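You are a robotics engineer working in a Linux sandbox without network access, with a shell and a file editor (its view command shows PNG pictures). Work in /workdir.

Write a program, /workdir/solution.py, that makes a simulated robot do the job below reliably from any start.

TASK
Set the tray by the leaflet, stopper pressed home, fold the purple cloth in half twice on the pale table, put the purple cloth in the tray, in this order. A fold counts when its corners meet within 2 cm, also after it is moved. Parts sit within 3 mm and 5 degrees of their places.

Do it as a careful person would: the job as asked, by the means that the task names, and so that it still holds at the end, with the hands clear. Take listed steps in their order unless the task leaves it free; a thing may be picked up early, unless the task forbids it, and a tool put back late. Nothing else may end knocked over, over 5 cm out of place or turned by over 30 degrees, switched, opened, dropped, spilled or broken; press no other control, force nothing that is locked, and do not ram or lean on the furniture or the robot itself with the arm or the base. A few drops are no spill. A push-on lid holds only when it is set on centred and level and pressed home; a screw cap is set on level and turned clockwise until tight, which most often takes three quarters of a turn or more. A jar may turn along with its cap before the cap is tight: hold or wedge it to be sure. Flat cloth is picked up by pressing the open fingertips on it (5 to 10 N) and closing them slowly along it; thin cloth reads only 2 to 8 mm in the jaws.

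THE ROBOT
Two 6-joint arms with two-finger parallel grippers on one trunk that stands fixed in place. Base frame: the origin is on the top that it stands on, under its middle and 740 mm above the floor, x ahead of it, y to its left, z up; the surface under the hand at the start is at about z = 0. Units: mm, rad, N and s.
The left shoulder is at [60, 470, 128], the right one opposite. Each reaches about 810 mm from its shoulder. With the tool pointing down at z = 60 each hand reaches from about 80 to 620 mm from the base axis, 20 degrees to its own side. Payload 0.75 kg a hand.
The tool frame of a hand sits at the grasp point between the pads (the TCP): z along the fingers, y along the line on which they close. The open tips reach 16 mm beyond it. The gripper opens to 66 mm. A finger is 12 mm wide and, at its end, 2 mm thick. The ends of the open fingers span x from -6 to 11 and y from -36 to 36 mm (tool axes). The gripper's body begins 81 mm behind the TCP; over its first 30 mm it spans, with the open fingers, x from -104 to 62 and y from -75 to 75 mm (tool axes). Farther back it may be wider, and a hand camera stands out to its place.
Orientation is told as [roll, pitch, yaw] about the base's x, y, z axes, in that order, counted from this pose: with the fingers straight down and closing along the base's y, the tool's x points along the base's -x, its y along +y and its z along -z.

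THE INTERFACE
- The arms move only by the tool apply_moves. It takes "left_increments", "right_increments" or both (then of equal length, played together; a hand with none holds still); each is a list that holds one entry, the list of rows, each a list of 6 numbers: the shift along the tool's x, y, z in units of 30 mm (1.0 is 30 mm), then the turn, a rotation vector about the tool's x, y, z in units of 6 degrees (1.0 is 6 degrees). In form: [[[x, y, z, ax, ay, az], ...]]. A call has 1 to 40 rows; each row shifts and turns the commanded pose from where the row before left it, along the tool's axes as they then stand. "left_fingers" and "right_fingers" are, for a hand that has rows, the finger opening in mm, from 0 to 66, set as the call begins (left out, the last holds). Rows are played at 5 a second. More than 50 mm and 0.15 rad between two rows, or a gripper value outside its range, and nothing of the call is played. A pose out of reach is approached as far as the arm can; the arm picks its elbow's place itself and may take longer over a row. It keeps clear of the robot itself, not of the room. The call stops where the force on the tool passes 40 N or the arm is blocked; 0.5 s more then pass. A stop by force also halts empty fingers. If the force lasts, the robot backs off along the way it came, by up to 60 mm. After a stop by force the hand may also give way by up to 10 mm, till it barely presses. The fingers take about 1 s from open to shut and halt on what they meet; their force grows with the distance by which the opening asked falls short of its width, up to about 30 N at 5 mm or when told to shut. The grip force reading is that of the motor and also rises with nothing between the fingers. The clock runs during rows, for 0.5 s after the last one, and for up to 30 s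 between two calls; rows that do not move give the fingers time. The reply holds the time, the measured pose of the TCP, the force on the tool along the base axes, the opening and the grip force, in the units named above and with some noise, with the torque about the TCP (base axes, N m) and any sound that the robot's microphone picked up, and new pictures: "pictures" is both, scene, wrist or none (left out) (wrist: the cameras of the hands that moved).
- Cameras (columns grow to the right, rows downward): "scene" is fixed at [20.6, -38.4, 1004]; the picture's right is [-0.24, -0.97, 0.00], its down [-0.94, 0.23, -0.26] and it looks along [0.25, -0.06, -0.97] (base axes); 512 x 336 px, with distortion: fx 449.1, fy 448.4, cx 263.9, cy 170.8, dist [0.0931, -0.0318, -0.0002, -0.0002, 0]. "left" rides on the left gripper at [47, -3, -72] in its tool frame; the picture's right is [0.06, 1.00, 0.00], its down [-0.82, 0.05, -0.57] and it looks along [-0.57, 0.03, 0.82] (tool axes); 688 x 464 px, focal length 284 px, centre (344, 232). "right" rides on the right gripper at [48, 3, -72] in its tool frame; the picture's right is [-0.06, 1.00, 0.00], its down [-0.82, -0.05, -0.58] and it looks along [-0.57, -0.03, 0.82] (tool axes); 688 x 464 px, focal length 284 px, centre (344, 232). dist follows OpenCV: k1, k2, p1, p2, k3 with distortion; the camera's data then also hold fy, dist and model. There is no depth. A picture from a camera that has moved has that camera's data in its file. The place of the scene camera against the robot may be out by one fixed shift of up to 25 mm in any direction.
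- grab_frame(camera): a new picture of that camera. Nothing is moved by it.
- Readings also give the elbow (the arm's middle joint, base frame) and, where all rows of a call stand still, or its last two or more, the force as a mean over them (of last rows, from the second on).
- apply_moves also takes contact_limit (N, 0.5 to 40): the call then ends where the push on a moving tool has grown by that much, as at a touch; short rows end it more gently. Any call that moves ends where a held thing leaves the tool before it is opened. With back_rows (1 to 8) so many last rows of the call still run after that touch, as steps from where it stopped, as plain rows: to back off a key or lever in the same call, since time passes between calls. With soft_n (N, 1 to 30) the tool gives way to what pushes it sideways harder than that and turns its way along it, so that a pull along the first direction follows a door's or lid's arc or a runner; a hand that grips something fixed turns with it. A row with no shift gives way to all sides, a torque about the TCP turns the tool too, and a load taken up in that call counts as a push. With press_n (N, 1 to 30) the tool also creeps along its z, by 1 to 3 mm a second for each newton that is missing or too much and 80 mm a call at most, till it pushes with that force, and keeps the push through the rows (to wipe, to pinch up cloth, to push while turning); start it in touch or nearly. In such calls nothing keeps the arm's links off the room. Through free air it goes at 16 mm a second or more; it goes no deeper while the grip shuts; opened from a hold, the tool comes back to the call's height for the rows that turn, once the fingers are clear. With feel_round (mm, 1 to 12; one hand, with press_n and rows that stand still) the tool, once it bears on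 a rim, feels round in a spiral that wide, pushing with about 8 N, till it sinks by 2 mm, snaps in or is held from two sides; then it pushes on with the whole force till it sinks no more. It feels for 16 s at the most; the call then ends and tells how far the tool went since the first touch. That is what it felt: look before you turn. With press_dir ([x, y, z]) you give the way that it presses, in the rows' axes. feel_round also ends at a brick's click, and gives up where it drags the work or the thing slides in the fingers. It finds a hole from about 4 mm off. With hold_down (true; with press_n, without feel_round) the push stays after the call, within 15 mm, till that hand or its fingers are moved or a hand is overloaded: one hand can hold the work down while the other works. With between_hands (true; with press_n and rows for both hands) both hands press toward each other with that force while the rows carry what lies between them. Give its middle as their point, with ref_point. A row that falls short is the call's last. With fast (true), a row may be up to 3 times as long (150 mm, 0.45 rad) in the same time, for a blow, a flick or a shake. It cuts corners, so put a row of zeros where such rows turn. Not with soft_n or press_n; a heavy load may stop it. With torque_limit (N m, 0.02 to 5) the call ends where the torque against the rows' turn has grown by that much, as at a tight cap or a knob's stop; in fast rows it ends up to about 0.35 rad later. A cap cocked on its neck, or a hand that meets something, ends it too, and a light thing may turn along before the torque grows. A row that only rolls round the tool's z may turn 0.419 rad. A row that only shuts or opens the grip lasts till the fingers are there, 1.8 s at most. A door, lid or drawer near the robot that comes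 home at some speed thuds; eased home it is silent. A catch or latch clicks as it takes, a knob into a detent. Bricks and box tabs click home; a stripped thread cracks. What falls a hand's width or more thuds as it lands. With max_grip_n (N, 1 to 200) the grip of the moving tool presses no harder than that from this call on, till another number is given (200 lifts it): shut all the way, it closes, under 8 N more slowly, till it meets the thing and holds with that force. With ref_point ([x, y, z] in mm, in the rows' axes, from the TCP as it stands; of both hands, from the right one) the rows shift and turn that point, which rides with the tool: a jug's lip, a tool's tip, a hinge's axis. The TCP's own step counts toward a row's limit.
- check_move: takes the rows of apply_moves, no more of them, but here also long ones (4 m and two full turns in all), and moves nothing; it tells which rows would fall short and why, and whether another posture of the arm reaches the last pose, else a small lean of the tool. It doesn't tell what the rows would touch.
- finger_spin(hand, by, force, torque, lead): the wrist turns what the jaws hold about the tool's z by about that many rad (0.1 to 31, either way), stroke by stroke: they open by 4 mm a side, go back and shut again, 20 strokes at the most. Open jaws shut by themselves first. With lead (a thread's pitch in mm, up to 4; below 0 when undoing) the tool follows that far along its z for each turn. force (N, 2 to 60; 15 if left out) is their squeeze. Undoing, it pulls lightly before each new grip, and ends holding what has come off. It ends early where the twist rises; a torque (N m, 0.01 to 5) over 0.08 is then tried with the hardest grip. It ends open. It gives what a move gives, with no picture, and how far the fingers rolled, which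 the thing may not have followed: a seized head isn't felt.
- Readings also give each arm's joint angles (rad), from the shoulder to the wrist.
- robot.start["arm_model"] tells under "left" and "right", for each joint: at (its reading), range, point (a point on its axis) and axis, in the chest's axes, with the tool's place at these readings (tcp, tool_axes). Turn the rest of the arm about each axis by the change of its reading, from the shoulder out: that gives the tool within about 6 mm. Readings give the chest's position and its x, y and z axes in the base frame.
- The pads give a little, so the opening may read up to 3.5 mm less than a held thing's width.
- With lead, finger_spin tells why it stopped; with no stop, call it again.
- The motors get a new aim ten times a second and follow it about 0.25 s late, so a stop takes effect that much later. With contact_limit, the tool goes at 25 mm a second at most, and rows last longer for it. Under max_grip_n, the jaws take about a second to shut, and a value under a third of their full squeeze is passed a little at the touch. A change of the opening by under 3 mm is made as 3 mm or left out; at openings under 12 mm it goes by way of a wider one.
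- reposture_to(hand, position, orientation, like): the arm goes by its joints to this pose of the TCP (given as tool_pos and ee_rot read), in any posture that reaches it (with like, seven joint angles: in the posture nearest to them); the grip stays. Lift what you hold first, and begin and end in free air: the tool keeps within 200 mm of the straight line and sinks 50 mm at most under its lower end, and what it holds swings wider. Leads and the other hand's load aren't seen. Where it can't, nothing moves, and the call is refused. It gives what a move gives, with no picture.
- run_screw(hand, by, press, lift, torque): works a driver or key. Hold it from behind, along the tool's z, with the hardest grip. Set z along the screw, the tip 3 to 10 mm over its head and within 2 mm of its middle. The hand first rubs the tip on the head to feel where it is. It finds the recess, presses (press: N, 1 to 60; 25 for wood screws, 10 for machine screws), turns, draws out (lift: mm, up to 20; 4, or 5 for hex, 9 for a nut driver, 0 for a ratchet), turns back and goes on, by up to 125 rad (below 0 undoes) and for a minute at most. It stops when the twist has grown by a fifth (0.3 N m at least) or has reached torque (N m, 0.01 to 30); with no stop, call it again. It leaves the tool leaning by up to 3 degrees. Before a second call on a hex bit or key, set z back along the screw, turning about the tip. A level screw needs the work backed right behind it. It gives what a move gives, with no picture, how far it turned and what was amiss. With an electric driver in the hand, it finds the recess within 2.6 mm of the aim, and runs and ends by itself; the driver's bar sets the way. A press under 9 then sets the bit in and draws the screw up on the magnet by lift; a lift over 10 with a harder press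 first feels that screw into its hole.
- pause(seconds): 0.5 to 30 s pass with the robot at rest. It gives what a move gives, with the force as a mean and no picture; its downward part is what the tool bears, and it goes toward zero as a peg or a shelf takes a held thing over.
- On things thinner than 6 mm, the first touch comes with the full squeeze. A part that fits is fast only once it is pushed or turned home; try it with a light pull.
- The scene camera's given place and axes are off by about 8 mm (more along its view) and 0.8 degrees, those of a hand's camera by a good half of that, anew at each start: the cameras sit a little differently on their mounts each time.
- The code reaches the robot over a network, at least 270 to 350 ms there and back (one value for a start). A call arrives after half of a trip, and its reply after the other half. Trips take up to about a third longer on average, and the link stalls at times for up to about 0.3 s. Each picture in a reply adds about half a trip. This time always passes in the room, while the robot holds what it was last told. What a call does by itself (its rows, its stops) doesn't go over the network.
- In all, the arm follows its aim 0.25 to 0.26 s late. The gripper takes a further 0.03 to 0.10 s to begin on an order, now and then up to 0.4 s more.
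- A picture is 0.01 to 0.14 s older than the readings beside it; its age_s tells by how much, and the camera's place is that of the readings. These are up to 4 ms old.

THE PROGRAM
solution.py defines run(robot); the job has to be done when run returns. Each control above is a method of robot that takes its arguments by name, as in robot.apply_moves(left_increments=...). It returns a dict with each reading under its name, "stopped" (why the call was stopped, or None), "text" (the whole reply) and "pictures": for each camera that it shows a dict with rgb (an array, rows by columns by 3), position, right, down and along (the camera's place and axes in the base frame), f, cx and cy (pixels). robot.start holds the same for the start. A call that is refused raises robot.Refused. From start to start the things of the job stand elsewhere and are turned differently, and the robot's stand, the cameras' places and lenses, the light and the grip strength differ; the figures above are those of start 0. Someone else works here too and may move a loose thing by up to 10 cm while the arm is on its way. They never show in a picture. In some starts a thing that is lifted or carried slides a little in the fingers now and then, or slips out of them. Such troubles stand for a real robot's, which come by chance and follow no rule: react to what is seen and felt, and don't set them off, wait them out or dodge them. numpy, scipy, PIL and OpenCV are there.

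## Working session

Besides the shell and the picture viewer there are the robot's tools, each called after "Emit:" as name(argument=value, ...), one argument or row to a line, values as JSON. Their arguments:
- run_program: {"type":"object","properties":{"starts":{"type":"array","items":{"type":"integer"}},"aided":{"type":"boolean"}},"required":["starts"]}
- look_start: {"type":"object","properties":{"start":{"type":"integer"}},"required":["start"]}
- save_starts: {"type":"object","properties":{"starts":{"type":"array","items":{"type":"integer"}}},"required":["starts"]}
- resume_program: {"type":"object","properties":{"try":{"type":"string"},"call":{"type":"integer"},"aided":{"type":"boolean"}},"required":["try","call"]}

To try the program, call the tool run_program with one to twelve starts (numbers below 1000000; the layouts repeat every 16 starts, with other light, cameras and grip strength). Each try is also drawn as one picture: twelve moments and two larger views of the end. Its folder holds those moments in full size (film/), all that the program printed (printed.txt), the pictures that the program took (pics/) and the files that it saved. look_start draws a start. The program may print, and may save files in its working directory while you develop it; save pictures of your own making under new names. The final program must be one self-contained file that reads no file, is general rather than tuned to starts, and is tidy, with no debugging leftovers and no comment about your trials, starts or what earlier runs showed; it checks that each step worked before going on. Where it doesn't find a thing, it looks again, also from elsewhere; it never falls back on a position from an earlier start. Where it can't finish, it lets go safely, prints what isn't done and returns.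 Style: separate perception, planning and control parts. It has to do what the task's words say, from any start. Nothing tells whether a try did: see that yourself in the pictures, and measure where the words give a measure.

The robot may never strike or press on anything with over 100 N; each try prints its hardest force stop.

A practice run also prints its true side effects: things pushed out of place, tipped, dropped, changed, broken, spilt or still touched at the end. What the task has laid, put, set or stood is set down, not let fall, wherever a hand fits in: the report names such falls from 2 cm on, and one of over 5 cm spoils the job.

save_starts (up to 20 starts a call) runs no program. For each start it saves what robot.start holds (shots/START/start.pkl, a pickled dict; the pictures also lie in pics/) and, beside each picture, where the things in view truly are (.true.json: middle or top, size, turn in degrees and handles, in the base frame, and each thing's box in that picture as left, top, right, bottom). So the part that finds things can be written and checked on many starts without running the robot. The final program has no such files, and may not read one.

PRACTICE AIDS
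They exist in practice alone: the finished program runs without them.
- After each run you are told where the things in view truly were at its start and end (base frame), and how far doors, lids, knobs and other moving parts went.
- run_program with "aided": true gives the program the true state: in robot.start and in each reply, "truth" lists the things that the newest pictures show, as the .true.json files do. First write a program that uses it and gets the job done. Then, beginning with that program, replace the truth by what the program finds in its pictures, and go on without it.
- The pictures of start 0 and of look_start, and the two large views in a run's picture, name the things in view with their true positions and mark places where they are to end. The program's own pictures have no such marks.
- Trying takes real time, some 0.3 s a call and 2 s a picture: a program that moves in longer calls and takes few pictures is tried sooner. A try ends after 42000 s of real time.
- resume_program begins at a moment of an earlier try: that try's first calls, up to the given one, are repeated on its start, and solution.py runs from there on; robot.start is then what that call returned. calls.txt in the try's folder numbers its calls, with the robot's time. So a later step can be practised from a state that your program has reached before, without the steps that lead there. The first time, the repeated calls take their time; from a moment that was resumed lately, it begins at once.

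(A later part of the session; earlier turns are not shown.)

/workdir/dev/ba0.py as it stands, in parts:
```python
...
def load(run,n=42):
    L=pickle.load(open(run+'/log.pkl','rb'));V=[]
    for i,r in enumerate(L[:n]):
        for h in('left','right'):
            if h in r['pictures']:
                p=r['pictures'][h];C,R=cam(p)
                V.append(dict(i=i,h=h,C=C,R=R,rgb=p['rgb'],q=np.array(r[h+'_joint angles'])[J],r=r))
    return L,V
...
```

```bash
cd /workdir && ls runs/087_start113 runs/087_start113/film; ls runs/087_start113/pics | head -80; sed -n 80,102p runs/087_start113/calls.txt | cut -c1-220; cat src/85_dev.py src/86_common.py
```

```text
runs/087_start113:
cal.pkl
calls.txt
d001_survey_left.png
d002_survey_right.png
d003_survey_left.png
d004_survey_right.png
d005_survey_left.png
d006_survey_right.png
d007_survey_left.png
d008_survey_right.png
d009_survey_left.png
d010_survey_right.png
d011_survey_left.png
d012_survey_right.png
d013_survey_left.png
d014_survey_right.png
d015_survey_left.png
d016_survey_right.png
d017_survey_left.png
d018_survey_right.png
d019_survey_left.png
d020_survey_right.png
d021_survey_left.png
d022_survey_right.png
d023_survey_left.png
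d024_survey_right.png
d025_survey_left.png
d026_survey_right.png
d027_survey_left.png
d028_survey_right.png
d029_survey_left.png
d030_survey_right.png
d031_survey_left.png
d032_survey_right.png
d033_survey_left.png
d034_survey_right.png
d035_survey_left.png
d036_survey_right.png
d037_look_right.png
d038_look_right.png
d039_look_right.png
d040_held_right.png
d041_look_right.png
d042_look_right.png
d043_look_right.png
d044_held_right.png
d045_check_right.png
d046_look_right.png
d047_look_right.png
d048_look_left.png
d049_look_left.png
d050_look_left.png
d051_held_left.png
d052_held_left.png
d053_check_left.png
d054_look_left.png
d055_look_left.png
d056_look_right.png
d057_look_right.png
d058_look_right.png
d059_check_right.png
d060_look_right.png
d061_look_right.png
d062_survey_left.png
d063_survey_right.png
d064_survey_left.png
d065_survey_right.png
d066_survey_left.png
d067_survey_right.png
d068_survey_left.png
d069_survey_right.png
d070_survey_left.png
d071_survey_right.png
d072_survey_left.png
d073_survey_right.png
d074_survey_left.png
d075_survey_right.png
d076_survey_left.png
d077_survey_right.png
d078_survey_left.png
d079_survey_right.png
d080_survey_left.png
d081_survey_right.png
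d082_survey_left.png
d083_survey_right.png
d084_survey_left.png
d085_survey_right.png
d086_survey_left.png
d087_survey_right.png
d088_survey_left.png
d089_survey_right.png
d090_survey_left.png
d091_survey_right.png
d092_survey_left.png
d093_survey_right.png
d094_survey_left.png
d095_survey_right.png
d096_survey_left.png
d097_survey_right.png
d098_survey_left.png
d099_survey_right.png
d1000_survey_right.png
d1001_survey_left.png
d1002_survey_right.png
d1003_survey_left.png
d1004_survey_right.png
d1005_survey_left.png
d1006_survey_right.png
d1007_survey_left.png
d1008_survey_right.png
d1009_survey_left.png
d100_survey_left.png
d1010_survey_right.png
d1011_survey_left.png
d1012_survey_right.png
d1013_look_right.png
d1014_look_right.png
d1015_look_right.png
d101_survey_right.png
d102_survey_left.png
d103_survey_right.png
d104_survey_left.png
d105_survey_right.png
d106_survey_left.png
d107_survey_right.png
d108_survey_left.png
d109_survey_right.png
d110_survey_left.png
d111_survey_right.png
d112_survey_left.png
d113_survey_right.png
d114_survey_left.png
d115_survey_right.png
d116_survey_left.png
d117_survey_right.png
d118_survey_left.png
d119_survey_right.png
d120_survey_left.png
d121_survey_right.png
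d122_survey_left.png
d123_survey_right.png
d124_survey_left.png
d125_survey_right.png
d126_survey_left.png
d127_survey_right.png
d128_survey_left.png
d129_survey_right.png
d130_survey_left.png
d131_survey_right.png
d132_survey_left.png
d133_survey_right.png
d134_survey_left.png
d135_survey_right.png
d136_survey_left.png
d137_survey_right.png
d138_survey_left.png
d139_survey_right.png
d140_survey_left.png
d141_survey_right.png
d142_survey_left.png
d143_survey_right.png
d144_survey_left.png
d145_survey_right.png
d146_survey_left.png
d147_survey_right.png
d148_survey_left.png
d149_survey_right.png
d150_survey_left.png
d151_survey_right.png
d152_survey_left.png
d153_survey_right.png
d154_survey_left.png
d155_survey_right.png
d156_survey_left.png
d157_survey_right.png
d158_survey_left.png
d159_survey_right.png
d160_survey_left.png
d161_survey_right.png
d162_survey_left.png
d163_survey_right.png
d164_survey_left.png
d165_survey_right.png
d166_survey_left.png
d167_survey_right.png
d168_survey_left.png
d169_survey_right.png
d170_survey_left.png
d171_survey_right.png
d172_survey_left.png
d173_survey_right.png
d174_survey_left.png
d175_survey_right.png
d176_survey_left.png
d177_survey_right.png
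d178_survey_left.png
d179_survey_right.png
d180_survey_left.png
d181_survey_right.png
d182_survey_left.png
d183_survey_right.png
d184_survey_left.png
d185_survey_right.png
d186_survey_left.png
d187_survey_right.png
d188_survey_left.png
d189_survey_right.png
d190_survey_left.png
d191_survey_right.png
d192_survey_left.png
d193_survey_right.png
d194_survey_left.png
d195_survey_right.png
d196_survey_left.png
d197_survey_right.png
d198_survey_left.png
d199_survey_right.png
d200_survey_left.png
d201_survey_right.png
d202_survey_left.png
d203_survey_right.png
d204_survey_left.png
d205_survey_right.png
d206_survey_left.png
d207_survey_right.png
d208_survey_left.png
d209_survey_right.png
d210_survey_left.png
d211_survey_right.png
d212_survey_left.png
d213_survey_right.png
d214_survey_left.png
d215_survey_right.png
d216_survey_left.png
d217_survey_right.png
d218_survey_left.png
d219_survey_right.png
d220_survey_left.png
d221_survey_right.png
d222_survey_left.png
d223_survey_right.png
d224_survey_left.png
d225_survey_right.png
d226_survey_left.png
d227_survey_right.png
d228_survey_left.png
d229_survey_right.png
d230_survey_left.png
d231_survey_right.png
d232_survey_left.png
d233_survey_right.png
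d234_survey_left.png
d235_survey_right.png
d236_survey_left.png
d237_survey_right.png
d238_survey_left.png
d239_survey_right.png
d240_survey_left.png
d241_survey_right.png
d242_survey_left.png
d243_survey_right.png
d244_survey_left.png
d245_survey_right.png
d246_survey_left.png
d247_survey_right.png
d248_survey_left.png
d249_survey_right.png
d250_survey_left.png
d251_survey_right.png
d252_survey_left.png
d253_survey_right.png
d254_survey_left.png
d255_survey_right.png
d256_survey_left.png
d257_survey_right.png
d258_survey_left.png
d259_survey_right.png
d260_survey_left.png
d261_survey_right.png
d262_survey_left.png
d263_survey_right.png
d264_survey_left.png
d265_survey_right.png
d266_survey_left.png
d267_survey_right.png
d268_survey_left.png
d269_survey_right.png
d270_survey_left.png
d271_survey_right.png
d272_survey_left.png
d273_survey_right.png
d274_survey_left.png
d275_survey_right.png
d276_survey_left.png
d277_survey_right.png
d278_survey_left.png
d279_survey_right.png
d280_survey_left.png
d281_survey_right.png
d282_survey_left.png
d283_survey_right.png
d284_survey_left.png
d285_survey_right.png
d286_survey_left.png
d287_survey_right.png
d288_survey_left.png
d289_survey_right.png
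d290_survey_left.png
d291_survey_right.png
d292_survey_left.png
d293_survey_right.png
d294_survey_left.png
d295_survey_right.png
d296_survey_left.png
d297_survey_right.png
d298_survey_left.png
d299_survey_right.png
d300_survey_left.png
d301_survey_right.png
d302_survey_left.png
d303_survey_right.png
d304_survey_left.png
d305_survey_right.png
d306_survey_left.png
d307_survey_right.png
d308_survey_left.png
d309_survey_right.png
d310_survey_left.png
d311_survey_right.png
d312_survey_left.png
d313_survey_right.png
d314_survey_left.png
d315_survey_right.png
d316_survey_left.png
d317_survey_right.png
d318_survey_left.png
d319_survey_right.png
d320_survey_left.png
d321_survey_right.png
d322_survey_left.png
d323_survey_right.png
d324_survey_left.png
d325_survey_right.png
d326_survey_left.png
d327_survey_right.png
d328_survey_left.png
d329_survey_right.png
d330_survey_left.png
d331_survey_right.png
d332_survey_left.png
d333_survey_right.png
d334_survey_left.png
d335_survey_right.png
d336_survey_left.png
d337_survey_right.png
d338_survey_left.png
d339_survey_right.png
d340_survey_left.png
d341_survey_right.png
d342_survey_left.png
d343_survey_right.png
d344_survey_left.png
d345_survey_right.png
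d346_survey_left.png
d347_survey_right.png
d348_survey_left.png
d349_survey_right.png
d350_survey_left.png
d351_survey_right.png
d352_survey_left.png
d353_survey_right.png
d354_survey_left.png
d355_survey_right.png
d356_survey_left.png
d357_survey_right.png
d358_survey_left.png
d359_survey_right.png
d360_survey_left.png
d361_survey_right.png
d362_survey_left.png
d363_survey_right.png
d364_survey_left.png
d365_survey_right.png
d366_survey_left.png
d367_survey_right.png
d368_survey_left.png
d369_survey_right.png
d370_survey_left.png
d371_survey_right.png
d372_survey_left.png
d373_survey_right.png
d374_survey_left.png
d375_survey_right.png
d376_survey_left.png
d377_survey_right.png
d378_survey_left.png
d379_survey_right.png
d380_survey_left.png
d381_survey_right.png
d382_survey_left.png
d383_survey_right.png
d384_survey_left.png
d385_survey_right.png
d386_survey_left.png
d387_survey_right.png
d388_survey_left.png
d389_survey_right.png
d390_survey_left.png
d391_survey_right.png
d392_survey_left.png
d393_survey_right.png
d394_survey_left.png
d395_survey_right.png
d396_survey_left.png
d397_survey_right.png
d398_survey_left.png
d399_survey_right.png
d400_survey_left.png
d401_survey_right.png
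d402_survey_left.png
d403_survey_right.png
d404_survey_left.png
d405_survey_right.png
d406_survey_left.png
d407_survey_right.png
d408_survey_left.png
d409_survey_right.png
d410_survey_left.png
d411_survey_right.png
d412_survey_left.png
d413_survey_right.png
d414_survey_left.png
d415_survey_right.png
d416_survey_left.png
d417_survey_right.png
d418_survey_left.png
d419_survey_right.png
d420_survey_left.png
d421_survey_right.png
d422_survey_left.png
d423_survey_right.png
d424_survey_left.png
d425_survey_right.png
d426_survey_left.png
d427_survey_right.png
d428_survey_left.png
d429_survey_right.png
d430_survey_left.png
d431_survey_right.png
d432_survey_left.png
d433_survey_right.png
d434_survey_left.png
d435_survey_right.png
d436_survey_left.png
d437_survey_right.png
d438_survey_left.png
d439_survey_right.png
d440_survey_left.png
d441_survey_right.png
d442_survey_left.png
d443_survey_right.png
d444_survey_left.png
d445_survey_right.png
d446_survey_left.png
d447_survey_right.png
d448_survey_left.png
d449_survey_right.png
d450_survey_left.png
d451_survey_right.png
d452_survey_left.png
d453_survey_right.png
d454_survey_left.png
d455_survey_right.png
d456_survey_left.png
d457_survey_right.png
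d458_survey_left.png
d459_survey_right.png
d460_survey_left.png
d461_survey_right.png
d462_survey_left.png
d463_survey_right.png
d464_survey_left.png
d465_survey_right.png
d466_survey_left.png
d467_survey_right.png
d468_survey_left.png
d469_survey_right.png
d470_survey_left.png
d471_survey_right.png
d472_survey_left.png
d473_survey_right.png
d474_survey_left.png
d475_survey_right.png
d476_survey_left.png
d477_survey_right.png
d478_survey_left.png
d479_survey_right.png
d480_survey_left.png
d481_survey_right.png
d482_survey_left.png
d483_survey_right.png
d484_survey_left.png
d485_survey_right.png
d486_survey_left.png
d487_survey_right.png
d488_survey_left.png
d489_survey_right.png
d490_survey_left.png
d491_survey_right.png
d492_survey_left.png
d493_survey_right.png
d494_survey_left.png
d495_survey_right.png
d496_survey_left.png
d497_survey_right.png
d498_survey_left.png
d499_survey_right.png
d500_survey_left.png
d501_survey_right.png
d502_survey_left.png
d503_survey_right.png
d504_survey_left.png
d505_survey_right.png
d506_survey_left.png
d507_survey_right.png
d508_survey_left.png
d509_survey_right.png
d510_survey_left.png
d511_survey_right.png
d512_survey_left.png
d513_survey_right.png
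d514_survey_left.png
d515_survey_right.png
d516_survey_left.png
d517_survey_right.png
d518_survey_left.png
d519_survey_right.png
d520_survey_left.png
d521_survey_right.png
d522_survey_left.png
d523_survey_right.png
d524_look_right.png
d525_look_right.png
d526_look_right.png
d527_survey_left.png
d528_survey_right.png
d529_survey_left.png
d530_survey_right.png
d531_survey_left.png
d532_survey_right.png
d533_survey_left.png
d534_survey_right.png
d535_survey_left.png
d536_survey_right.png
d537_survey_left.png
d538_survey_right.png
d539_survey_left.png
d540_survey_right.png
d541_survey_left.png
d542_survey_right.png
d543_survey_left.png
d544_survey_right.png
d545_survey_left.png
d546_survey_right.png
d547_survey_left.png
d548_survey_right.png
d549_survey_left.png
d550_survey_right.png
d551_survey_left.png
d552_survey_right.png
d553_survey_left.png
d554_survey_right.png
d555_survey_left.png
d556_survey_right.png
d557_survey_left.png
d558_survey_right.png
d559_survey_left.png
d560_survey_right.png
d561_survey_left.png
d562_survey_right.png
d563_survey_left.png
d564_survey_right.png
d565_survey_left.png
d566_survey_right.png
d567_survey_left.png
d568_survey_right.png
d569_survey_left.png
d570_survey_right.png
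d571_survey_left.png
d572_survey_right.png
d573_survey_left.png
d574_survey_right.png
d575_survey_left.png
d576_survey_right.png
d577_survey_left.png
d578_survey_right.png
d579_survey_left.png
d580_survey_right.png
d581_survey_left.png
d582_survey_right.png
d583_survey_left.png
d584_survey_right.png
d585_survey_left.png
d586_survey_right.png
d587_survey_left.png
d588_survey_right.png
d589_survey_left.png
d590_survey_right.png
d591_survey_left.png
d592_survey_right.png
d593_survey_left.png
d594_survey_right.png
d595_survey_left.png
d596_survey_right.png
d597_survey_left.png
d598_survey_right.png
d599_survey_left.png
d600_survey_right.png
d601_survey_left.png
d602_survey_right.png
d603_survey_left.png
d604_survey_right.png
d605_survey_left.png
d606_survey_right.png
d607_survey_left.png
d608_survey_right.png
d609_survey_left.png
d610_survey_right.png
d611_survey_left.png
d612_survey_right.png
d613_survey_left.png
d614_survey_right.png
d615_survey_left.png
d616_survey_right.png
d617_survey_left.png
d618_survey_right.png
d619_survey_left.png
d620_survey_right.png
d621_survey_left.png
d622_survey_right.png
d623_survey_left.png
d624_survey_right.png
d625_survey_left.png
d626_survey_right.png
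d627_survey_left.png
d628_survey_right.png
d629_survey_left.png
d630_survey_right.png
d631_survey_left.png
d632_survey_right.png
d633_survey_left.png
d634_survey_right.png
d635_survey_left.png
d636_survey_right.png
d637_survey_left.png
d638_survey_right.png
d639_survey_left.png
d640_survey_right.png
d641_survey_left.png
d642_survey_right.png
d643_survey_left.png
d644_survey_right.png
d645_survey_left.png
d646_survey_right.png
d647_survey_left.png
d648_survey_right.png
d649_survey_left.png
d650_survey_right.png
d651_survey_left.png
d652_survey_right.png
d653_survey_left.png
d654_survey_right.png
d655_survey_left.png
d656_survey_right.png
d657_survey_left.png
d658_survey_right.png
d659_survey_left.png
d660_survey_right.png
d661_survey_left.png
d662_survey_right.png
d663_survey_left.png
d664_survey_right.png
d665_survey_left.png
d666_survey_right.png
d667_survey_left.png
d668_survey_right.png
d669_survey_left.png
d670_survey_right.png
d671_survey_left.png
d672_survey_right.png
d673_survey_left.png
d674_survey_right.png
d675_survey_left.png
d676_survey_right.png
d677_survey_left.png
d678_survey_right.png
d679_survey_left.png
d680_survey_right.png
d681_survey_left.png
d682_survey_right.png
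d683_survey_left.png
d684_survey_right.png
d685_survey_left.png
d686_survey_right.png
d687_survey_left.png
d688_survey_right.png
d689_survey_left.png
d690_survey_right.png
d691_survey_left.png
d692_survey_right.png
d693_survey_left.png
d694_survey_right.png
d695_survey_left.png
d696_survey_right.png
d697_survey_left.png
d698_survey_right.png
d699_survey_left.png
d700_survey_right.png
d701_survey_left.png
d702_survey_right.png
d703_survey_left.png
d704_survey_right.png
d705_survey_left.png
d706_survey_right.png
d707_survey_left.png
d708_survey_right.png
d709_survey_left.png
d710_survey_right.png
d711_survey_left.png
d712_survey_right.png
d713_survey_left.png
d714_survey_right.png
d715_survey_left.png
d716_survey_right.png
d717_survey_left.png
d718_survey_right.png
d719_survey_left.png
d720_survey_right.png
d721_survey_left.png
d722_survey_right.png
d723_survey_left.png
d724_survey_right.png
d725_survey_left.png
d726_survey_right.png
d727_survey_left.png
d728_survey_right.png
d729_survey_left.png
d730_survey_right.png
d731_survey_left.png
d732_survey_right.png
d733_survey_left.png
d734_survey_right.png
d735_survey_left.png
d736_survey_right.png
d737_survey_left.png
d738_survey_right.png
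d739_survey_left.png
d740_survey_right.png
d741_survey_left.png
d742_survey_right.png
d743_survey_left.png
d744_survey_right.png
d745_survey_left.png
d746_survey_right.png
d747_survey_left.png
d748_survey_right.png
d749_survey_left.png
d750_survey_right.png
d751_survey_left.png
d752_survey_right.png
d753_survey_left.png
d754_survey_right.png
d755_survey_left.png
d756_survey_right.png
d757_survey_left.png
d758_survey_right.png
d759_survey_left.png
d760_survey_right.png
d761_survey_left.png
d762_survey_right.png
d763_survey_left.png
d764_survey_right.png
d765_survey_left.png
d766_survey_right.png
d767_survey_left.png
d768_survey_right.png
d769_survey_left.png
d770_survey_right.png
d771_survey_left.png
d772_survey_right.png
d773_survey_left.png
d774_survey_right.png
d775_survey_left.png
d776_survey_right.png
d777_survey_left.png
d778_survey_right.png
d779_survey_left.png
d780_survey_right.png
d781_survey_left.png
d782_survey_right.png
d783_survey_left.png
d784_survey_right.png
d785_survey_left.png
d786_survey_right.png
d787_survey_left.png
d788_survey_right.png
d789_survey_left.png
d790_survey_right.png
d791_survey_left.png
d792_survey_right.png
d793_survey_left.png
d794_survey_right.png
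d795_survey_left.png
d796_survey_right.png
d797_survey_left.png
d798_survey_right.png
d799_survey_left.png
d800_survey_right.png
d801_survey_left.png
d802_survey_right.png
d803_survey_left.png
d804_survey_right.png
d805_survey_left.png
d806_survey_right.png
d807_survey_left.png
d808_survey_right.png
d809_survey_left.png
d810_survey_right.png
d811_survey_left.png
d812_survey_right.png
d813_survey_left.png
d814_survey_right.png
d815_survey_left.png
d816_survey_right.png
d817_survey_left.png
d818_survey_right.png
d819_survey_left.png
d820_survey_right.png
d821_survey_left.png
d822_survey_right.png
d823_survey_left.png
d824_survey_right.png
d825_survey_left.png
d826_survey_right.png
d827_survey_left.png
d828_survey_right.png
d829_survey_left.png
d830_survey_right.png
d831_survey_left.png
d832_survey_right.png
d833_survey_left.png
d834_survey_right.png
d835_survey_left.png
d836_survey_right.png
d837_survey_left.png
d838_survey_right.png
d839_survey_left.png
d840_survey_right.png
d841_survey_left.png
d842_survey_right.png
d843_survey_left.png
d844_survey_right.png
d845_survey_left.png
d846_survey_right.png
d847_survey_left.png
d848_survey_right.png
d849_survey_left.png
d850_survey_right.png
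d851_survey_left.png
d852_survey_right.png
d853_survey_left.png
d854_survey_right.png
d855_survey_left.png
d856_survey_right.png
d857_survey_left.png
d858_survey_right.png
d859_survey_left.png
d860_survey_right.png
d861_survey_left.png
d862_survey_right.png
d863_survey_left.png
d864_survey_right.png
d865_survey_left.png
d866_survey_right.png
d867_survey_left.png
d868_survey_right.png
d869_survey_left.png
d870_survey_right.png
d871_survey_left.png
d872_survey_right.png
d873_survey_left.png
d874_survey_right.png
d875_survey_left.png
d876_survey_right.png
d877_survey_left.png
d878_survey_right.png
d879_survey_left.png
d880_survey_right.png
d881_survey_left.png
d882_survey_right.png
d883_survey_left.png
d884_survey_right.png
d885_survey_left.png
d886_survey_right.png
d887_survey_left.png
d888_survey_right.png
d889_survey_left.png
d890_survey_right.png
d891_survey_left.png
d892_survey_right.png
d893_survey_left.png
d894_survey_right.png
d895_survey_left.png
d896_survey_right.png
d897_survey_left.png
d898_survey_right.png
d899_survey_left.png
d900_survey_right.png
d901_survey_left.png
d902_survey_right.png
d903_survey_left.png
d904_survey_right.png
d905_survey_left.png
d906_survey_right.png
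d907_survey_left.png
d908_survey_right.png
d909_survey_left.png
d910_survey_right.png
d911_survey_left.png
d912_survey_right.png
d913_survey_left.png
d914_survey_right.png
d915_survey_left.png
d916_survey_right.png
d917_survey_left.png
d918_survey_right.png
d919_survey_left.png
d920_survey_right.png
d921_survey_left.png
d922_survey_right.png
d923_survey_left.png
d924_survey_right.png
d925_survey_left.png
d926_survey_right.png
d927_survey_left.png
d928_survey_right.png
d929_survey_left.png
d930_survey_right.png
d931_survey_left.png
d932_survey_right.png
d933_survey_left.png
d934_survey_right.png
d935_survey_left.png
d936_survey_right.png
d937_survey_left.png
d938_survey_right.png
d939_survey_left.png
d940_survey_right.png
d941_survey_left.png
d942_survey_right.png
d943_survey_left.png
d944_survey_right.png
d945_survey_left.png
d946_survey_right.png
d947_survey_left.png
d948_survey_right.png
d949_survey_left.png
d950_survey_right.png
d951_survey_left.png
d952_survey_right.png
d953_survey_left.png
d954_survey_right.png
d955_survey_left.png
d956_survey_right.png
d957_survey_left.png
d958_survey_right.png
d959_survey_left.png
d960_survey_right.png
d961_survey_left.png
d962_survey_right.png
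d963_survey_left.png
d964_survey_right.png
d965_survey_left.png
d966_survey_right.png
d967_survey_left.png
d968_survey_right.png
d969_survey_left.png
d970_survey_right.png
d971_survey_left.png
d972_survey_right.png
d973_survey_left.png
d974_survey_right.png
d975_survey_left.png
d976_survey_right.png
d977_survey_left.png
d978_survey_right.png
d979_survey_left.png
d980_survey_right.png
d981_survey_left.png
d982_survey_right.png
d983_survey_left.png
d984_survey_right.png
d985_survey_left.png
d986_survey_right.png
d987_survey_left.png
d988_survey_right.png
d989_survey_left.png
d990_survey_right.png
d991_survey_left.png
d992_survey_right.png
d993_survey_left.png
d994_survey_right.png
d995_survey_left.png
d996_survey_right.png
d997_survey_left.png
d998_survey_right.png
d999_survey_left.png
film
film.png
log.txt
pics
printed.txt
solution.py
views.pkl

runs/087_start113/film:
00_0s.png
01_71s.png
02_134s.png
03_253s.png
04_436s.png
05_746s.png
06_1128s.png
07_1392s.png
08_1747s.png
09_2316s.png
10_2859s.png
11_3420s.png
000_left.json
000_left.png
000_right.json
000_right.png
000_scene.json
000_scene.png
001_left.json
001_left.png
001_right.json
001_right.png
002_left.json
002_left.png
002_right.json
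002_right.png
003_left.json
003_left.png
003_right.json
003_right.png
005_left.json
005_left.png
005_right.json
005_right.png
006_left.json
006_left.png
006_right.json
006_right.png
008_left.json
008_left.png
008_right.json
008_right.png
009_left.json
009_left.png
009_right.json
009_right.png
011_left.json
011_left.png
011_right.json
011_right.png
012_left.json
012_left.png
012_right.json
012_right.png
033_left.json
033_left.png
033_right.json
033_right.png
034_left.json
034_left.png
034_right.json
034_right.png
036_left.json
036_left.png
036_right.json
036_right.png
037_left.json
037_left.png
037_right.json
037_right.png
039_left.json
039_left.png
039_right.json
039_right.png
040_left.json
040_left.png
040_right.json
040_right.png
042_left.json
042_left.png
042_right.json
042_right.png
043_left.json
043_left.png
043_right.json
043_right.png
045_left.json
045_left.png
045_right.json
045_right.png
048_right.json
048_right.png
80 220.9 s apply_moves
81 222.1 s apply_moves
82 223.9 s apply_moves
83 225.4 s apply_moves
84 227.5 s apply_moves
85 229.8 s apply_moves
86 239.9 s apply_moves
87 245.2 s apply_moves
88 247.2 s apply_moves
89 249.3 s apply_moves
90 253.0 s apply_moves
91 254.9 s apply_moves
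92 256.1 s apply_moves
93 258.0 s apply_moves
94 259.4 s apply_moves
95 261.0 s apply_moves
96 262.9 s apply_moves
97 264.4 s apply_moves
98 266.6 s apply_moves
99 268.9 s apply_moves
100 274.1 s apply_moves
101 277.0 s apply_moves
102 279.8 s apply_moves
import pickle, os, time, sys
DEV = dict(until=3500, again=0, n=0, views=[], log=[])
def keep(view, tag=""):
    DEV["n"] += 1
    name = f"d{DEV['n']:03d}_{tag}_{view.hand}"
    cv2.imwrite(name + ".png", view.rgb[:, :, ::-1])
    d = {k: getattr(view, k) for k in ("hand", "f", "centre", "q", "opening", "cast")}; d["camera"] = (view.camera.p, view.camera.R); d["tool"] = (view.tool.p, view.tool.R)
    d["name"] = name; d["truth"] = DEV.get("truth"); d["clock"] = DEV.get("clock")
    DEV["views"].append(d)
    pickle.dump(DEV["views"], open("views.pkl", "wb"))
    return view
class Spy:
    def __init__(s, robot): s.r = robot; s.start = robot.start; s.Refused = robot.Refused; s.note(robot.start); s.n = 0
    def note(s, r):
        if r.get("truth"): DEV["truth"] = {**(DEV.get("truth") or {}), **{t["name"]: t for t in r["truth"]}}
        if "clock" in r: DEV["clock"] = r["clock"]
    def __getattr__(s, k):
        f = getattr(s.r, k)
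        def g(*a, **kw):
            r = f(*a, **kw); s.note(r); DEV["log"].append((k, kw, {a_: b for a_, b in r.items() if a_ not in ("pictures", "text")})); s.n += 1; DEV["calls"] = s.n
            if r.get("stopped") or "out of reach" in r["text"]: say("  [stop]", r.get("stopped"), [l for l in r["text"].split("\n") if "out of reach" in l])
            for l in r["text"].split("\n"):
                if "sound" in l or "heard" in l: say("  [snd]", l)
            return r
        return g
np.set_printoptions(precision=1, suppress=True, linewidth=200)
def fmt(x):
    if isinstance(x, (tuple, list)): return "(" + " ".join(map(fmt, x)) + ")"
    if isinstance(x, (float, np.floating)): return f"{x:.3g}"
    if isinstance(x, np.ndarray): return "[" + " ".join(f"{v:.1f}" if abs(v) < 30 else f"{v:.0f}" for v in x.ravel()) + "]"
    return str(x)
def say(*a):
    open("log.txt", "a").write(f"{DEV.get('calls')} t={DEV.get('clock') or 0:.0f} " + " ".join(map(fmt, a)) + "\n")
    if DEV.get("echo"): print(" ".join(map(fmt, a)))


def dump(): pickle.dump(DEV["log"], open("log.pkl", "wb"))
def save_cal(rig, name): pickle.dump({h: (a.offsets, a.mount.p, a.mount.R, a.nominal_mount.p, a.nominal_mount.R) for h, a in rig.arms.items()}, open(name, "wb"))
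def load_cal(rig, name):
    for h, (o, p, R, p0, R0) in pickle.load(open(name, "rb")).items(): rig.arms[h].offsets, rig.arms[h].mount = o, Pose(p, R)
def scene(rig, tag=""):
    DEV["n"] += 1
    cv2.imwrite(f"d{DEV['n']:03d}_{tag}_scene.png", rig.robot.grab_frame(camera="scene")["pictures"]["scene"]["rgb"][:, :, ::-1])
def corners(): return np.array(DEV["truth"]["purple cloth"]["own_corners"])
def spread():
    t = (DEV.get("truth") or {}).get("purple cloth")
    if not t: return ""
    c = corners(); d = sorted(dist(c[i], c[j]) for i in range(4) for j in range(i))
    return "TRUE pairs %.0f %.0f max %.0f" % (d[0], d[1], d[-1])
def cl():
    t = (DEV.get("truth") or {}).get("purple cloth")
    return t and "cloth " + " ".join("(%d %d %d)" % tuple(c) for c in t['own_corners']) + f" open {t['lies_open']} top {t['top_z']:.0f}"


def resumed(robot, cal):
    real = robot.start
    robot.start = pickle.load(open("/workdir/shots/0/start.pkl", "rb"))
    rig = Rig(robot); load_cal(rig, f"/workdir/runs/{cal}/cal.pkl")
    rig.reply = real if "left_tool_pos" in real else robot.pause(seconds=0.5)
    for a in rig.arms.values(): a.read(rig.reply); a.rebase(None, None); a.goal = a.pose
    return rig
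NAMES = {"flask": "teal flask", "stopper": "cork stopper", "bowl": "dipping bowl"}
def show(p):
    if p is None: return "None"
    t = (DEV.get("truth") or {}).get(NAMES.get(p.shape.name))
    return f"{p.shape.name} {fmt(p.centre)} tilt {np.degrees(p.tilt):.0f} sup {p.support:.2f}" + (f" | err {fmt(p.centre - t['centre'])} {t['tilt']}" if t else "")
def room_state(crew):
    r = crew.room
    return dict(leaflet=(r.leaflet.foot, r.leaflet.slant), tray=(r.tray.size, r.tray.centre, r.tray.yaw), board=(r.board.size, r.board.centre, r.board.yaw), shirt=r.shirt.tree.data, parts={s.name: (p.centre, p.axis, p.support) for s, p in r.parts.items()})
def resumed_crew(robot, run):
    crew = Crew.__new__(Crew); crew.rig = resumed(robot, run); crew.arms = crew.rig.arms; d = pickle.load(open(f"/workdir/runs/{run}/room.pkl", "rb"))
    shirt = Heap.__new__(Heap); shirt.tree = cKDTree(d["shirt"])
    crew.room = Room(Leaflet(*d["leaflet"]), Slab(*d["tray"]), Slab(*d["board"]), shirt, None, {s: Part(s, *d["parts"][s.name]) for s in [*SEATS, *RINGS]})
    return crew
def show_top(top, tag="top", marks=(), box=(40, 560, -420, 330)):
    im = top.rgb[:, :, ::-1].copy()
    for p in (top.outline - top.CORNER).astype(int): im[p[0], p[1]] = (0, 255, 255)
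    x0, x1, y0, y1 = box; y0 = max(y0, -520)
    im = np.ascontiguousarray(im[x0:x1, int(y0 - top.CORNER[1]):int(y1 - top.CORNER[1])][::-1, ::-1])
    px = lambda c: (int(y1 - 1 - c[1]), int(x1 - 1 - c[0]))
    if DEV.get("truth") and "purple cloth" in DEV["truth"]:
        for k, c in enumerate(corners()):
            cv2.circle(im, px(c), 2, (0, 255, 0), -1); cv2.putText(im, f"{k}", px(c + [3, -3, 0]), 0, .45, (0, 255, 0), 1)
    for m in marks: cv2.drawMarker(im, px(m), (0, 0, 255), cv2.MARKER_TILTED_CROSS, 8)
    for x in range(100, 600, 100): cv2.putText(im, str(x), (0, x1 - x + 4), 0, .35, (0, 255, 255), 1)
    for y in range(-400, 400, 100): cv2.putText(im, str(y), (y1 - y - 12, 10), 0, .35, (0, 255, 255), 1)
    DEV["n"] += 1; cv2.imwrite(f"d{DEV['n']:03d}_{tag}.png", im)

def true_tip(corner):
    if not (DEV.get("truth") or {}).get("purple cloth"): return ""
    c = corners(); t = c[np.argmin(np.linalg.norm(c[:, :2] - corner.point, axis=1))]
    return np.array([*((t[:2] - corner.point) @ along(corner.bisector + np.array([np.pi, np.pi / 2])).T), t[2]])
```

```bash
cd /workdir && cat src/65_crew.py src/60_control.py
```

```text
# =============================================================================
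# Control: looking round and travelling
# =============================================================================

# Survey poses of the left hand: x, y, z, yaw, lean and its heading. The right hand mirrors them.
SURVEY = [(340, 170, 190, -0.3, 0.45, -0.4), (240, 150, 250, -0.7, 0.25, -0.7),
          (170, 190, 240, 0.1, 0.0, 0.0), (300, 265, 240, -0.3, 0.3, -0.2),
          (290, 350, 230, -1.5, 0.0, 0.0), (400, 330, 190, -1.0, 0.3, -1.4),
          (340, 290, 240, 0.5, 0.15, -2.2), (330, 370, 220, 1.4, 0.0, 0.0),
          (320, 170, 160, 0.4, 0.45, -0.1)]
SECOND_SURVEY = [(330, 160, 175, -0.9, 0.4, -0.2), (280, 180, 200, 0.5, 0.35, -0.2),
                 (210, 150, 220, -1.3, 0.15, -1.0), (290, 230, 220, -0.9, 0.3, -0.6),
                 (380, 340, 200, -0.2, 0.1, -0.8), (360, 240, 180, -0.6, 0.4, -0.5)]


class Crew:
    """Both arms together with what they know of the room."""

    def __init__(self, robot):
        self.rig = Rig(robot)
        self.arms = self.rig.arms
        self.room = None

    def look_round(self, poses):
        views = []
        for x, y, z, yaw, lean, toward in poses:
            self.rig.move({hand: Pose(np.array([x, side * y - 30.0, z]),
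                                      hand_axes(side * yaw, lean, side * toward))
                           for hand, side in SIDE.items()},
                          fingers=dict.fromkeys(HANDS, FULL_OPEN), pictures="wrist")
            views += [self.rig.picture(hand) for hand in HANDS]
            [keep(v, "survey") for v in views[-2:]]  #D
        return views

    def calibrate(self):
        """Finds the true poses of hands and cameras, and the leaflet. Returns the views taken."""
        views = []
        for poses in (SURVEY, SECOND_SURVEY):
            views += self.look_round(poses)
            fit = Calibration(views, {hand: arm.chain for hand, arm in self.arms.items()},
                              {hand: arm.nominal_mount for hand, arm in self.arms.items()})
            good = fit.solve()
            leaflet = None if fit.points is None else Leaflet.through(fit.points)
            say("cal", good, leaflet, len(fit.points), fit.doubt[:, 3:5].max(0) * 1000)  #D
            if good and leaflet:
                break
        if not leaflet:
            raise Unfinished("the leaflet cannot be seen")
        for hand, arm in self.arms.items():
            arm.offsets, arm.mount = fit.result(hand)
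            arm.cast = colour_cast([view for view in views if view.hand == hand])
        save_cal(self.rig, "cal.pkl")  #D
        self.room = Room(leaflet)
        return [self.arms[view.hand].corrected(view) for view in views]

    def map_room(self, views):
        """Notes the tray, the board and the two heaps of cloth."""
        room = self.room
        room.tray, rings = find_tray(views)
        room.parts.update(rings)
        room.board = find_board(views)
        room.shirt = Heap(views, [shirt_pixels(view) for view in views], (40, 640, 180, 760), 125, 9)
        self.map_cloth(views)

    def map_cloth(self, views):
        self.room.cloth = Heap(views, [cloth_pixels(view)[0] for view in views], TABLE_AREA, 80, 2)

    def survey(self, thorough=False):
        """Looks at the whole table again."""
        self.park(*HANDS)
        views = self.look_round(SURVEY + SECOND_SURVEY * thorough)
        self.map_room(views)
        return views

    def travel(self, hand, goal, held=None, opening=None, but=(), **options):
        """Takes a hand to a pose by a clear route."""
        arm = self.arms[hand]
        points = hand_points(max(arm.opening, opening or 0))
        if held:
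            points, but = np.concatenate([points, held.surface()]), [held.shape, *but]
        self.rig.move({hand: route(self.room, arm, goal, points, but)}, step=35 if held else 45,
                      fingers=None if opening is None else {hand: opening}, **options)

    def step_aside(self, hand):
        """Slides a hand that stands close to the other one toward its own side."""
        arm = self.arms[hand]
        if cdist(*(each.pose.apply(HAND_BODY) for each in self.arms.values())).min() < 50:
            goal = raised(arm, arm.pose.shifted((0, SIDE[hand] * 70, 0)), 90)
            if arm.margin(goal) > 0.02 and self.room.clearance(goal.apply(hand_points(arm.opening))).min() > 10:
                self.rig.move({hand: goal}, step=20, parting=True)

    def park(self, *hands):
        """Takes hands out of the way, each to its own side."""
        for hand in hands:
            self.step_aside(hand)
            goal = Pose(np.array([310.0, SIDE[hand] * 430, 215]), hand_axes(-0.3 * SIDE[hand]))
            if dist(self.arms[hand].pose.p, goal.p) > 20:
                self.travel(hand, goal)

    def look(self, hand, pose, **options):
        self.travel(hand, pose, pictures="wrist", rest=2, **options)
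        keep(self.rig.picture(hand), "look")  #D
        return self.rig.picture(hand)

    def inspect(self, hand, pose, **options):
        """Pictures of the spot at a pose's finger tips: from both sides, then from behind it."""
        arm, points = self.arms[hand], hand_points(FULL_OPEN)
        stands = [Pose(pose.apply((-20, aside, -75)), pose.R) for aside in (45, -45)]
        stands = [stand for stand in stands if arm.margin(stand) > 0.05
                  and self.room.clearance(stand.apply(points)).min() > 8]
        return [self.look(hand, stand, **options) for stand in stands + [backed_off(pose, 60)]]

    def press_down(self, hand, pose, lag, deepest=9.0):
        """Lowers a hand to a pose and on until it trails by `lag`. Returns its height over the pose."""
        arm, depth = self.arms[hand], lag + 0.5
        while True:
            stop = self.rig.move({hand: pose.shifted(-depth * UP)}, step=4, touching=True)
            height = arm.pose.p[2] - pose.p[2]
            if stop or height + depth > lag or depth >= deepest:
                return height
            depth = min(lag + 1.5 - height, deepest)

    def put_everything_down(self):
        """Lowers whatever the hands hold until it bears, lets go and draws back."""
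        holding = [hand for hand, arm in self.arms.items() if arm.shut and arm.opening > 0.6]
        for hand in holding:
            arm = self.arms[hand]
            while arm.tips[2] > 6:
                goal = raised(arm, arm.pose.shifted(-min(arm.tips[2] - 3, 12) * UP), 0)
                if arm.margin(goal) < 0.02 or self.rig.move({hand: goal}, step=6, touching=True):
                    break
                if arm.pose.p[2] - goal.p[2] > 4:
                    break
            self.rig.fingers({hand: min(arm.opening + 25, FULL_OPEN)})
        for hand, arm in self.arms.items():
            if arm.tips[2] < 100:
                self.rig.move({hand: raised(arm, backed_off(arm.pose, 25), 110)}, step=15)


# =============================================================================
# Control: the two arms
# =============================================================================

class Arm:
    """One arm: its calibration, its latest readings and the pose it is commanded to."""

    def __init__(self, name, start):
        self.name = name
        self.chain = Chain(start["arm_model"][name], np.array(start["chest position"]))
        self.offsets = np.zeros(6)
        self.cast = (0.0, 0.0)
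        self.read(start)
        picture = start["pictures"][name]
        axes = Rotation.from_matrix(np.c_[picture["right"], picture["down"], picture["along"]])
        self.nominal_mount = self.pose.inverse() @ Pose(np.array(picture["position"], float),
                                                        axes.as_matrix())
        self.mount = self.nominal_mount
        self.drag = np.zeros(6)
        self.command = self.command_for(self.q, self.drag)
        self.goal = self.pose
        self.shut = False

    def read(self, reply):
        axes = Rotation.from_euler("xyz", reply[self.name + "_ee_rot"]).as_matrix() @ TOOL_DOWN
        q = self.chain.inverse(Pose(np.array(reply[self.name + "_tool_pos"], float), axes))
        told = np.array(reply[self.name + "_joint angles"])[Chain.JOINTS]
        self.q = q if q is not None and np.abs(q - told).max() < 0.02 else told
        self.opening = reply[self.name + "_opening"]
        self.grip = reply[self.name + "_finger_force"]
        self.force = np.array(reply.get(self.name + "_mean force",
                                        reply[self.name + "_wrist_force"]))

    @property
    def pose(self):
        return self.chain.forward(self.q + self.offsets)

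    @property
    def tips(self):
        return self.pose.apply(TIPS)

    def joints_for(self, pose):
        q = self.chain.inverse(pose)
        return None if q is None else q - self.offsets

    def margin(self, pose):
        """How far a pose is from the arm's limits, and from reaching out of the mapped space, in rad."""
        q = self.joints_for(pose)
        if q is None:
            return -1.0
        elbow = self.chain.links(q)[2][2] - self.chain.shoulder
        outside = elbow[1] * np.sign(self.chain.shoulder[1])
        widest = np.abs(pose.apply(HAND_BODY)[:, 1]).max() - abs(self.chain.shoulder[1])
        return min(self.chain.margin(q), min(70 - outside, elbow[0] + 170, 190 - widest) / 300)

    def bearing(self, point):
        """The heading from the shoulder to a point."""
        return heading(np.asarray(point)[:2] - self.chain.shoulder[:2])

    def lag(self, q):
        """How far the joints trail their command: by the arm's weight, and by friction."""
        _, axes, points = self.chain.links(q)
        outward = np.cross(axes[1], UP)
        upper, fore = (points[2] - points[1]) @ outward, (points[4] - points[2]) @ outward
        load = (2.2 * upper + 1.3 * fore) / 1000
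        return (np.array([0, -22 * load, -0.02 * fore, 0, 0, 0]) / 1000,
                np.array([2.3, 8.7 + 11 * abs(load), 7.5, 2.5, 3.3, 3.5]) / 1000)

    def command_for(self, q, drag):
        sag, friction = self.lag(q)
        return q + sag + drag * friction

    def commands_for(self, poses):
        """Joint commands along a path, each leading by the friction that it has to overcome."""
        commands, drag, last = [], self.drag.copy(), self.q.copy()
        for pose in poses:
            q = self.joints_for(pose)
            if q is None or self.chain.margin(q) < 0.0 or self.margin(pose) < -0.05:
                raise Setback(f"the {self.name} hand cannot reach {np.round(pose.p)}")
            moves = np.abs(q - last) > 0.0007
            drag[moves], last[moves] = np.sign(q - last)[moves], q[moves]
            commands.append(self.command_for(q, drag))
        return commands

    def rows_for(self, commands):
        rows, last = [], self.chain.forward(self.command)
        for command in commands:
            pose = self.chain.forward(command)
            step = last.inverse() @ pose
            rows.append([*map(float, step.p / 30), *map(float, turn_vector(step.R) / np.radians(6))])
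            last = pose
        return rows

    def rebase(self, before, played):
        """After a free move, works out from the readings where in its dead band each joint is."""
        if played:
            change = played[-1] - played[max(len(played) - 3, 0)] if len(played) > 2 else 0 * before
            moved = self.q - before
            sag, friction = self.lag(self.q)
            lag = (played[-1] - self.q - sag) / friction
            sliding = (np.abs(moved) > np.where(lag * moved > 0, 0.0015, 0.004)) & (change * moved >= 0)
            self.drag = np.where(sliding, np.sign(moved), np.clip(lag, -1, 1))
        else:
            self.drag = np.zeros(6)
        self.command = self.command_for(self.q, self.drag)

    def view(self, picture):
        centre = np.array([picture["cx"], picture["cy"]]) - 0.5
        return View(self.name, picture["rgb"], picture["f"], centre, self.pose @ self.mount,
                    self.pose, self.q, self.opening, self.cast)

    def corrected(self, view):
        """An earlier view with its poses and colours by the present calibration."""
        tool = self.chain.forward(view.q + self.offsets)
        return replace(view, tool=tool, camera=tool @ self.mount, cast=self.cast)


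class Rig:
    """Moves the arms along paths of true tool poses and takes their pictures."""

    MAX_ROWS = 40

    def __init__(self, robot):
        self.robot = robot
        self.arms = {hand: Arm(hand, robot.start) for hand in HANDS}
        self.reply = robot.start
        self.sounds = []

    def _sample(self, paths, step):
        """Cuts the hands' paths into rows that are played together."""
        poses = {hand: [] for hand in paths}
        last = {hand: self.arms[hand].pose for hand in paths}
        for k in range(max(map(len, paths.values()))):
            goals = {hand: path[min(k, len(path) - 1)] for hand, path in paths.items()}
            count = int(np.ceil(max(
                max(dist(last[hand].p, goal.p) / step,
                    between(self.arms[hand], last[hand], goal, 1)[1] / 0.125, 0.1)
                for hand, goal in goals.items())))
            for hand, goal in goals.items():
                poses[hand] += [between(self.arms[hand], last[hand], goal, (i + 1) / count)[0]
                                for i in range(count)]
            last = goals
        return poses

    def _keep_apart(self, poses):
        """Refuses rows that would bring the hands together."""
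        count = len(next(iter(poses.values())))
        tracks = [[arm.pose] + poses.get(hand, [arm.pose] * count) for hand, arm in self.arms.items()]
        gaps = [cdist(left.apply(HAND_BODY), right.apply(HAND_BODY)).min() for left, right in zip(*tracks)]
        if min(gaps) < min(12, gaps[0] - 4):
            raise Setback("the hands would meet")

    def _within_row_limits(self, commands):
        """Splits the rows that the allowance for friction has made too long."""
        result = {hand: [self.arms[hand].command] for hand in commands}
        for row in zip(*commands.values()):
            parts = 1
            for hand, command in zip(commands, row):
                chain = self.arms[hand].chain
                step = chain.forward(result[hand][-1]).inverse() @ chain.forward(command)
                size = max(np.linalg.norm(step.p) / 48, np.linalg.norm(turn_vector(step.R)) / 0.145)
                parts = max(parts, int(np.ceil(size)))
            for hand, command in zip(commands, row):
                result[hand] += list(np.linspace(result[hand][-1], command, parts + 1)[1:])
        return {hand: list_[1:] for hand, list_ in result.items()}

    def _send(self, rows, fingers=None, **options):
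        for hand in rows:
            options[hand + "_increments"] = [rows[hand]]
            if fingers and hand in fingers:
                options[hand + "_fingers"] = float(fingers[hand])
                self.arms[hand].shut = fingers[hand] == 0
        self.reply = self.robot.apply_moves(**options)
        for arm in self.arms.values():
            arm.read(self.reply)
        self.sounds += [line for line in self.reply["text"].splitlines() if "heard" in line]
        return self.reply["stopped"] or ("out of reach" if "out of reach" in self.reply["text"]
                                         else None)

    def _back_up(self, starts, poses):
        """Goes back some rows along paths on which an arm has been blocked."""
        ways = {}
        for hand, path in poses.items():
            here, path = self.arms[hand].pose.apply(HAND_BODY), [starts[hand]] + path
            row = np.argmin([np.abs(pose.apply(HAND_BODY) - here).max() for pose in path])
            ways[hand] = path[row::-1][:12]
        self.move(ways, touching=True, parting=True)

    def move(self, paths, step=35.0, rest=1, touching=False, fingers=None, parting=False, **options):
        """Plays a path (a pose or a list of poses) per hand.

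        A move that is meant to touch returns why it stopped, if it did; any other must not stop.
        """
        paths = {hand: path if isinstance(path, list) else [path] for hand, path in paths.items()}
        starts, poses = {hand: self.arms[hand].pose for hand in paths}, self._sample(paths, step)
        if not parting:
            self._keep_apart(poses)
        commands = {hand: self.arms[hand].commands_for(poses[hand]) for hand in poses}
        commands = {hand: list_ + list_[-1:] * rest
                    for hand, list_ in self._within_row_limits(commands).items()}
        for first in range(0, len(next(iter(commands.values()))), self.MAX_ROWS):
            part = {hand: list_[first:first + self.MAX_ROWS] for hand, list_ in commands.items()}
            before = {hand: self.arms[hand].q for hand in part}
            stop = self._send({hand: self.arms[hand].rows_for(part[hand]) for hand in part},
                              fingers, **options)
            for hand in part:
                arm = self.arms[hand]
                arm.goal, arm.command = paths[hand][-1], part[hand][-1]
                if stop or not touching:
                    arm.rebase(before[hand], None if stop else part[hand][:len(part[hand]) - rest])
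            if stop and not touching:
                if "blocked" in stop:
                    self._back_up(starts, poses)
                raise Setback(f"a move was cut short: {stop}")
            if stop:
                return stop
        return None

    def settle(self, goals, tolerance=0.8, tries=4):
        """Nudges the hands until they are where they should be."""
        for _ in range(tries):
            off = {hand: goal for hand, goal in goals.items()
                   if dist(self.arms[hand].pose.p, goal.p) > tolerance}
            if not off:
                return
            self.move(off)

    def fingers(self, openings, rows=3, **options):
        return self._send({hand: [[0.0] * 6] * rows for hand in openings}, openings, **options)

    def press(self, hand, force, rows=15):
        """Pushes along the fingers with a force, for a few seconds."""
        self._send({hand: [[0.0] * 6] * rows}, press_n=force)
        self.arms[hand].rebase(None, None)

    def picture(self, hand):
        """The view that came with the last reply."""
        return self.arms[hand].view(self.reply["pictures"][hand])

    def look(self, hand):
        return self.arms[hand].view(self.robot.grab_frame(camera=hand)["pictures"][hand])
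```

```bash
cd /workdir && cat dev/lib.py | head -40; python3 - <<'E'
import cv2, numpy as np, glob, pickle
V=pickle.load(open('runs/087_start113/views.pkl','rb'))
for v in V[52:62]:
    t=v['truth'].get('cork stopper'); print(v['name'], round(v['clock']), t['centre'], t['tilt'], np.round(v['tool'][0]))
ims=[cv2.resize(cv2.imread(f"runs/087_start113/{v['name']}.png"),None,fx=.6,fy=.6) for v in V[54:60]]
W=pickle.load(open('runs/087_start115/views.pkl','rb'))
idx=[i for i,v in enumerate(W) if 196<v['clock']<222]
for i in idx:
    v=W[i]; t=v['truth'].get('cork stopper'); print(v['name'], round(v['clock']), t['centre'], t['tilt'], np.round(v['tool'][0]))
ims+=[cv2.resize(cv2.imread(f"runs/087_start115/{W[i]['name']}.png"),None,fx=.6,fy=.6) for i in idx[-3:]]
cv2.imwrite('v/a.png',np.vstack([np.hstack(ims[k:k+3]) for k in (0,3,6)]))
E
```

```text
import glob, pickle, sys
exec("".join(open(f).read() for f in sorted(glob.glob('/workdir/src/[0-8]*.py'))))
def load_views(run):
    out = []
    for d in pickle.load(open(f'/workdir/runs/{run}/views.pkl', 'rb')):
        v = View(d['hand'], cv2.imread(f"/workdir/runs/{run}/{d['name']}.png")[:, :, ::-1].copy(), d['f'], d['centre'], Pose(*d['camera']), Pose(*d['tool']), d['q'], d['opening'], d.get('cast', (0., 0.)))
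        v.name, v.truth, v.clock = d['name'], d['truth'], d['clock']; out.append(v)
    return out
def circle3(c, r, z, n=40): return np.array([[c[0] + r * np.cos(a), c[1] + r * np.sin(a), z] for a in np.linspace(0, 6.283, n)])
def rect3(t, z, key='centre'):
    a = np.radians(t['yaw']); u, w = along(a) * t['size'][0] / 2, along(a + np.pi / 2) * t['size'][1] / 2; c = np.array(t[key][:2])
    return np.array([at(c + i * u + j * w, z) for i, j in ((1, 1), (1, -1), (-1, -1), (-1, 1), (1, 1))])
def draw(v, curves, S=2, gamma=0.8, colour=(0, 255, 0)):
    im = (255 * (cv2.resize(v.rgb[:, :, ::-1], None, fx=S, fy=S, interpolation=cv2.INTER_CUBIC) / 255.) ** gamma).astype(np.uint8)
    for c in curves:
        p = (v.project(c) + .5) * S - .5
        if len(p) == 1: cv2.circle(im, tuple(np.round(p[0]).astype(int)), 2, colour, -1)
        else: cv2.polylines(im, [np.round(p * 16).astype(np.int32)], False, colour, 1, cv2.LINE_AA, 4)
    return im
def recal(run):
    """views of a run, with poses from a fresh calibration on its survey"""
    st = pickle.load(open("/workdir/shots/0/start.pkl", "rb")); arms = {h: Arm(h, st) for h in HANDS}; vs = load_views(run); f = f"/workdir/runs/{run}/recal.pkl"
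    if not os.path.exists(f):
        sv = [v for v in vs if "survey" in v.name]
        cal = Calibration(sv, {h: a.chain for h, a in arms.items()}, {h: [v.tool.inverse() @ v.camera for v in sv if v.hand == h][0] for h in HANDS}); cal.solve()
        pickle.dump(({h: (cal.result(h)[0], cal.result(h)[1].p, cal.result(h)[1].R) for h in HANDS}, cal.points), open(f, "wb"))
    c, pts = pickle.load(open(f, "rb"))
    for v in vs: v.tool = arms[v.hand].chain.forward(v.q + c[v.hand][0]); v.camera = v.tool @ Pose(*c[v.hand][1:])
    return vs, pts
def crop(v, P, half=45, S=5, curves=(), gamma=0.8):
    im = np.pad(draw(v, curves, S, gamma), ((half * S,) * 2, (half * S,) * 2, (0, 0))); c = np.clip(v.project(P), 0, (687, 463)).astype(int) * S
    return im[c[1]:c[1] + 2 * half * S, c[0]:c[0] + 2 * half * S]
def sheet(ims, cols, name="v/a.png"):
    ims = list(ims) + [0 * ims[0]] * (-len(ims) % cols); cv2.imwrite("/workdir/" + name, np.vstack([np.hstack(ims[i:i + cols]) for i in range(0, len(ims), cols)]))
class Mock:
    """kinematic stand-in: follows rows exactly, shows the start pictures"""
    class Refused(Exception): pass
    def __init__(s, k=0):
        s.start = pickle.load(open(f"/workdir/shots/{k}/start.pkl", "rb")); s.arms = {h: Arm(h, s.start) for h in HANDS}; s.state = dict(s.start, text="", stopped=None)
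        s.cmd = {h: a.chain.forward(a.command) for h, a in s.arms.items()}; s.rows = 0
d053_check_left 225 [147.0, 40.0, 11.0] 0 [149.  36.  85.]
d054_look_left 228 [147.0, 40.0, 11.0] 0 [201.  28. 105.]
d055_look_left 230 [147.0, 40.0, 11.0] 0 [106.   4.  99.]
d056_look_right 245 [147.0, 40.0, 11.0] 0 [110.  75.  97.]
d057_look_right 247 [147.0, 40.0, 11.0] 0 [198.  51.  97.]
d058_look_right 249 [147.0, 40.0, 11.0] 0 [149.  41.  84.]
d059_check_right 264 [101.0, -39.0, 11.0] 180 [149.  47.  78.]
d060_look_right 267 [101.0, -39.0, 11.0] 180 [107.  77.  94.]
d061_look_right 269 [101.0, -39.0, 11.0] 180 [204.  54.  92.]
d062_survey_left 277 [101.0, -39.0, 11.0] 180 [337. 141. 191.]
d045_look_left 196 [148.0, 43.0, 11.0] 0 [204.  32. 100.]
d046_look_left 199 [148.0, 43.0, 11.0] 0 [107.   6.  98.]
d047_look_right 214 [148.0, 43.0, 11.0] 0 [116.  73.  98.]
d048_look_right 216 [148.0, 43.0, 11.0] 0 [197.  51.  96.]
d049_look_right 218 [114.0, -33.0, 11.0] 180 [149.  45.  85.]
```

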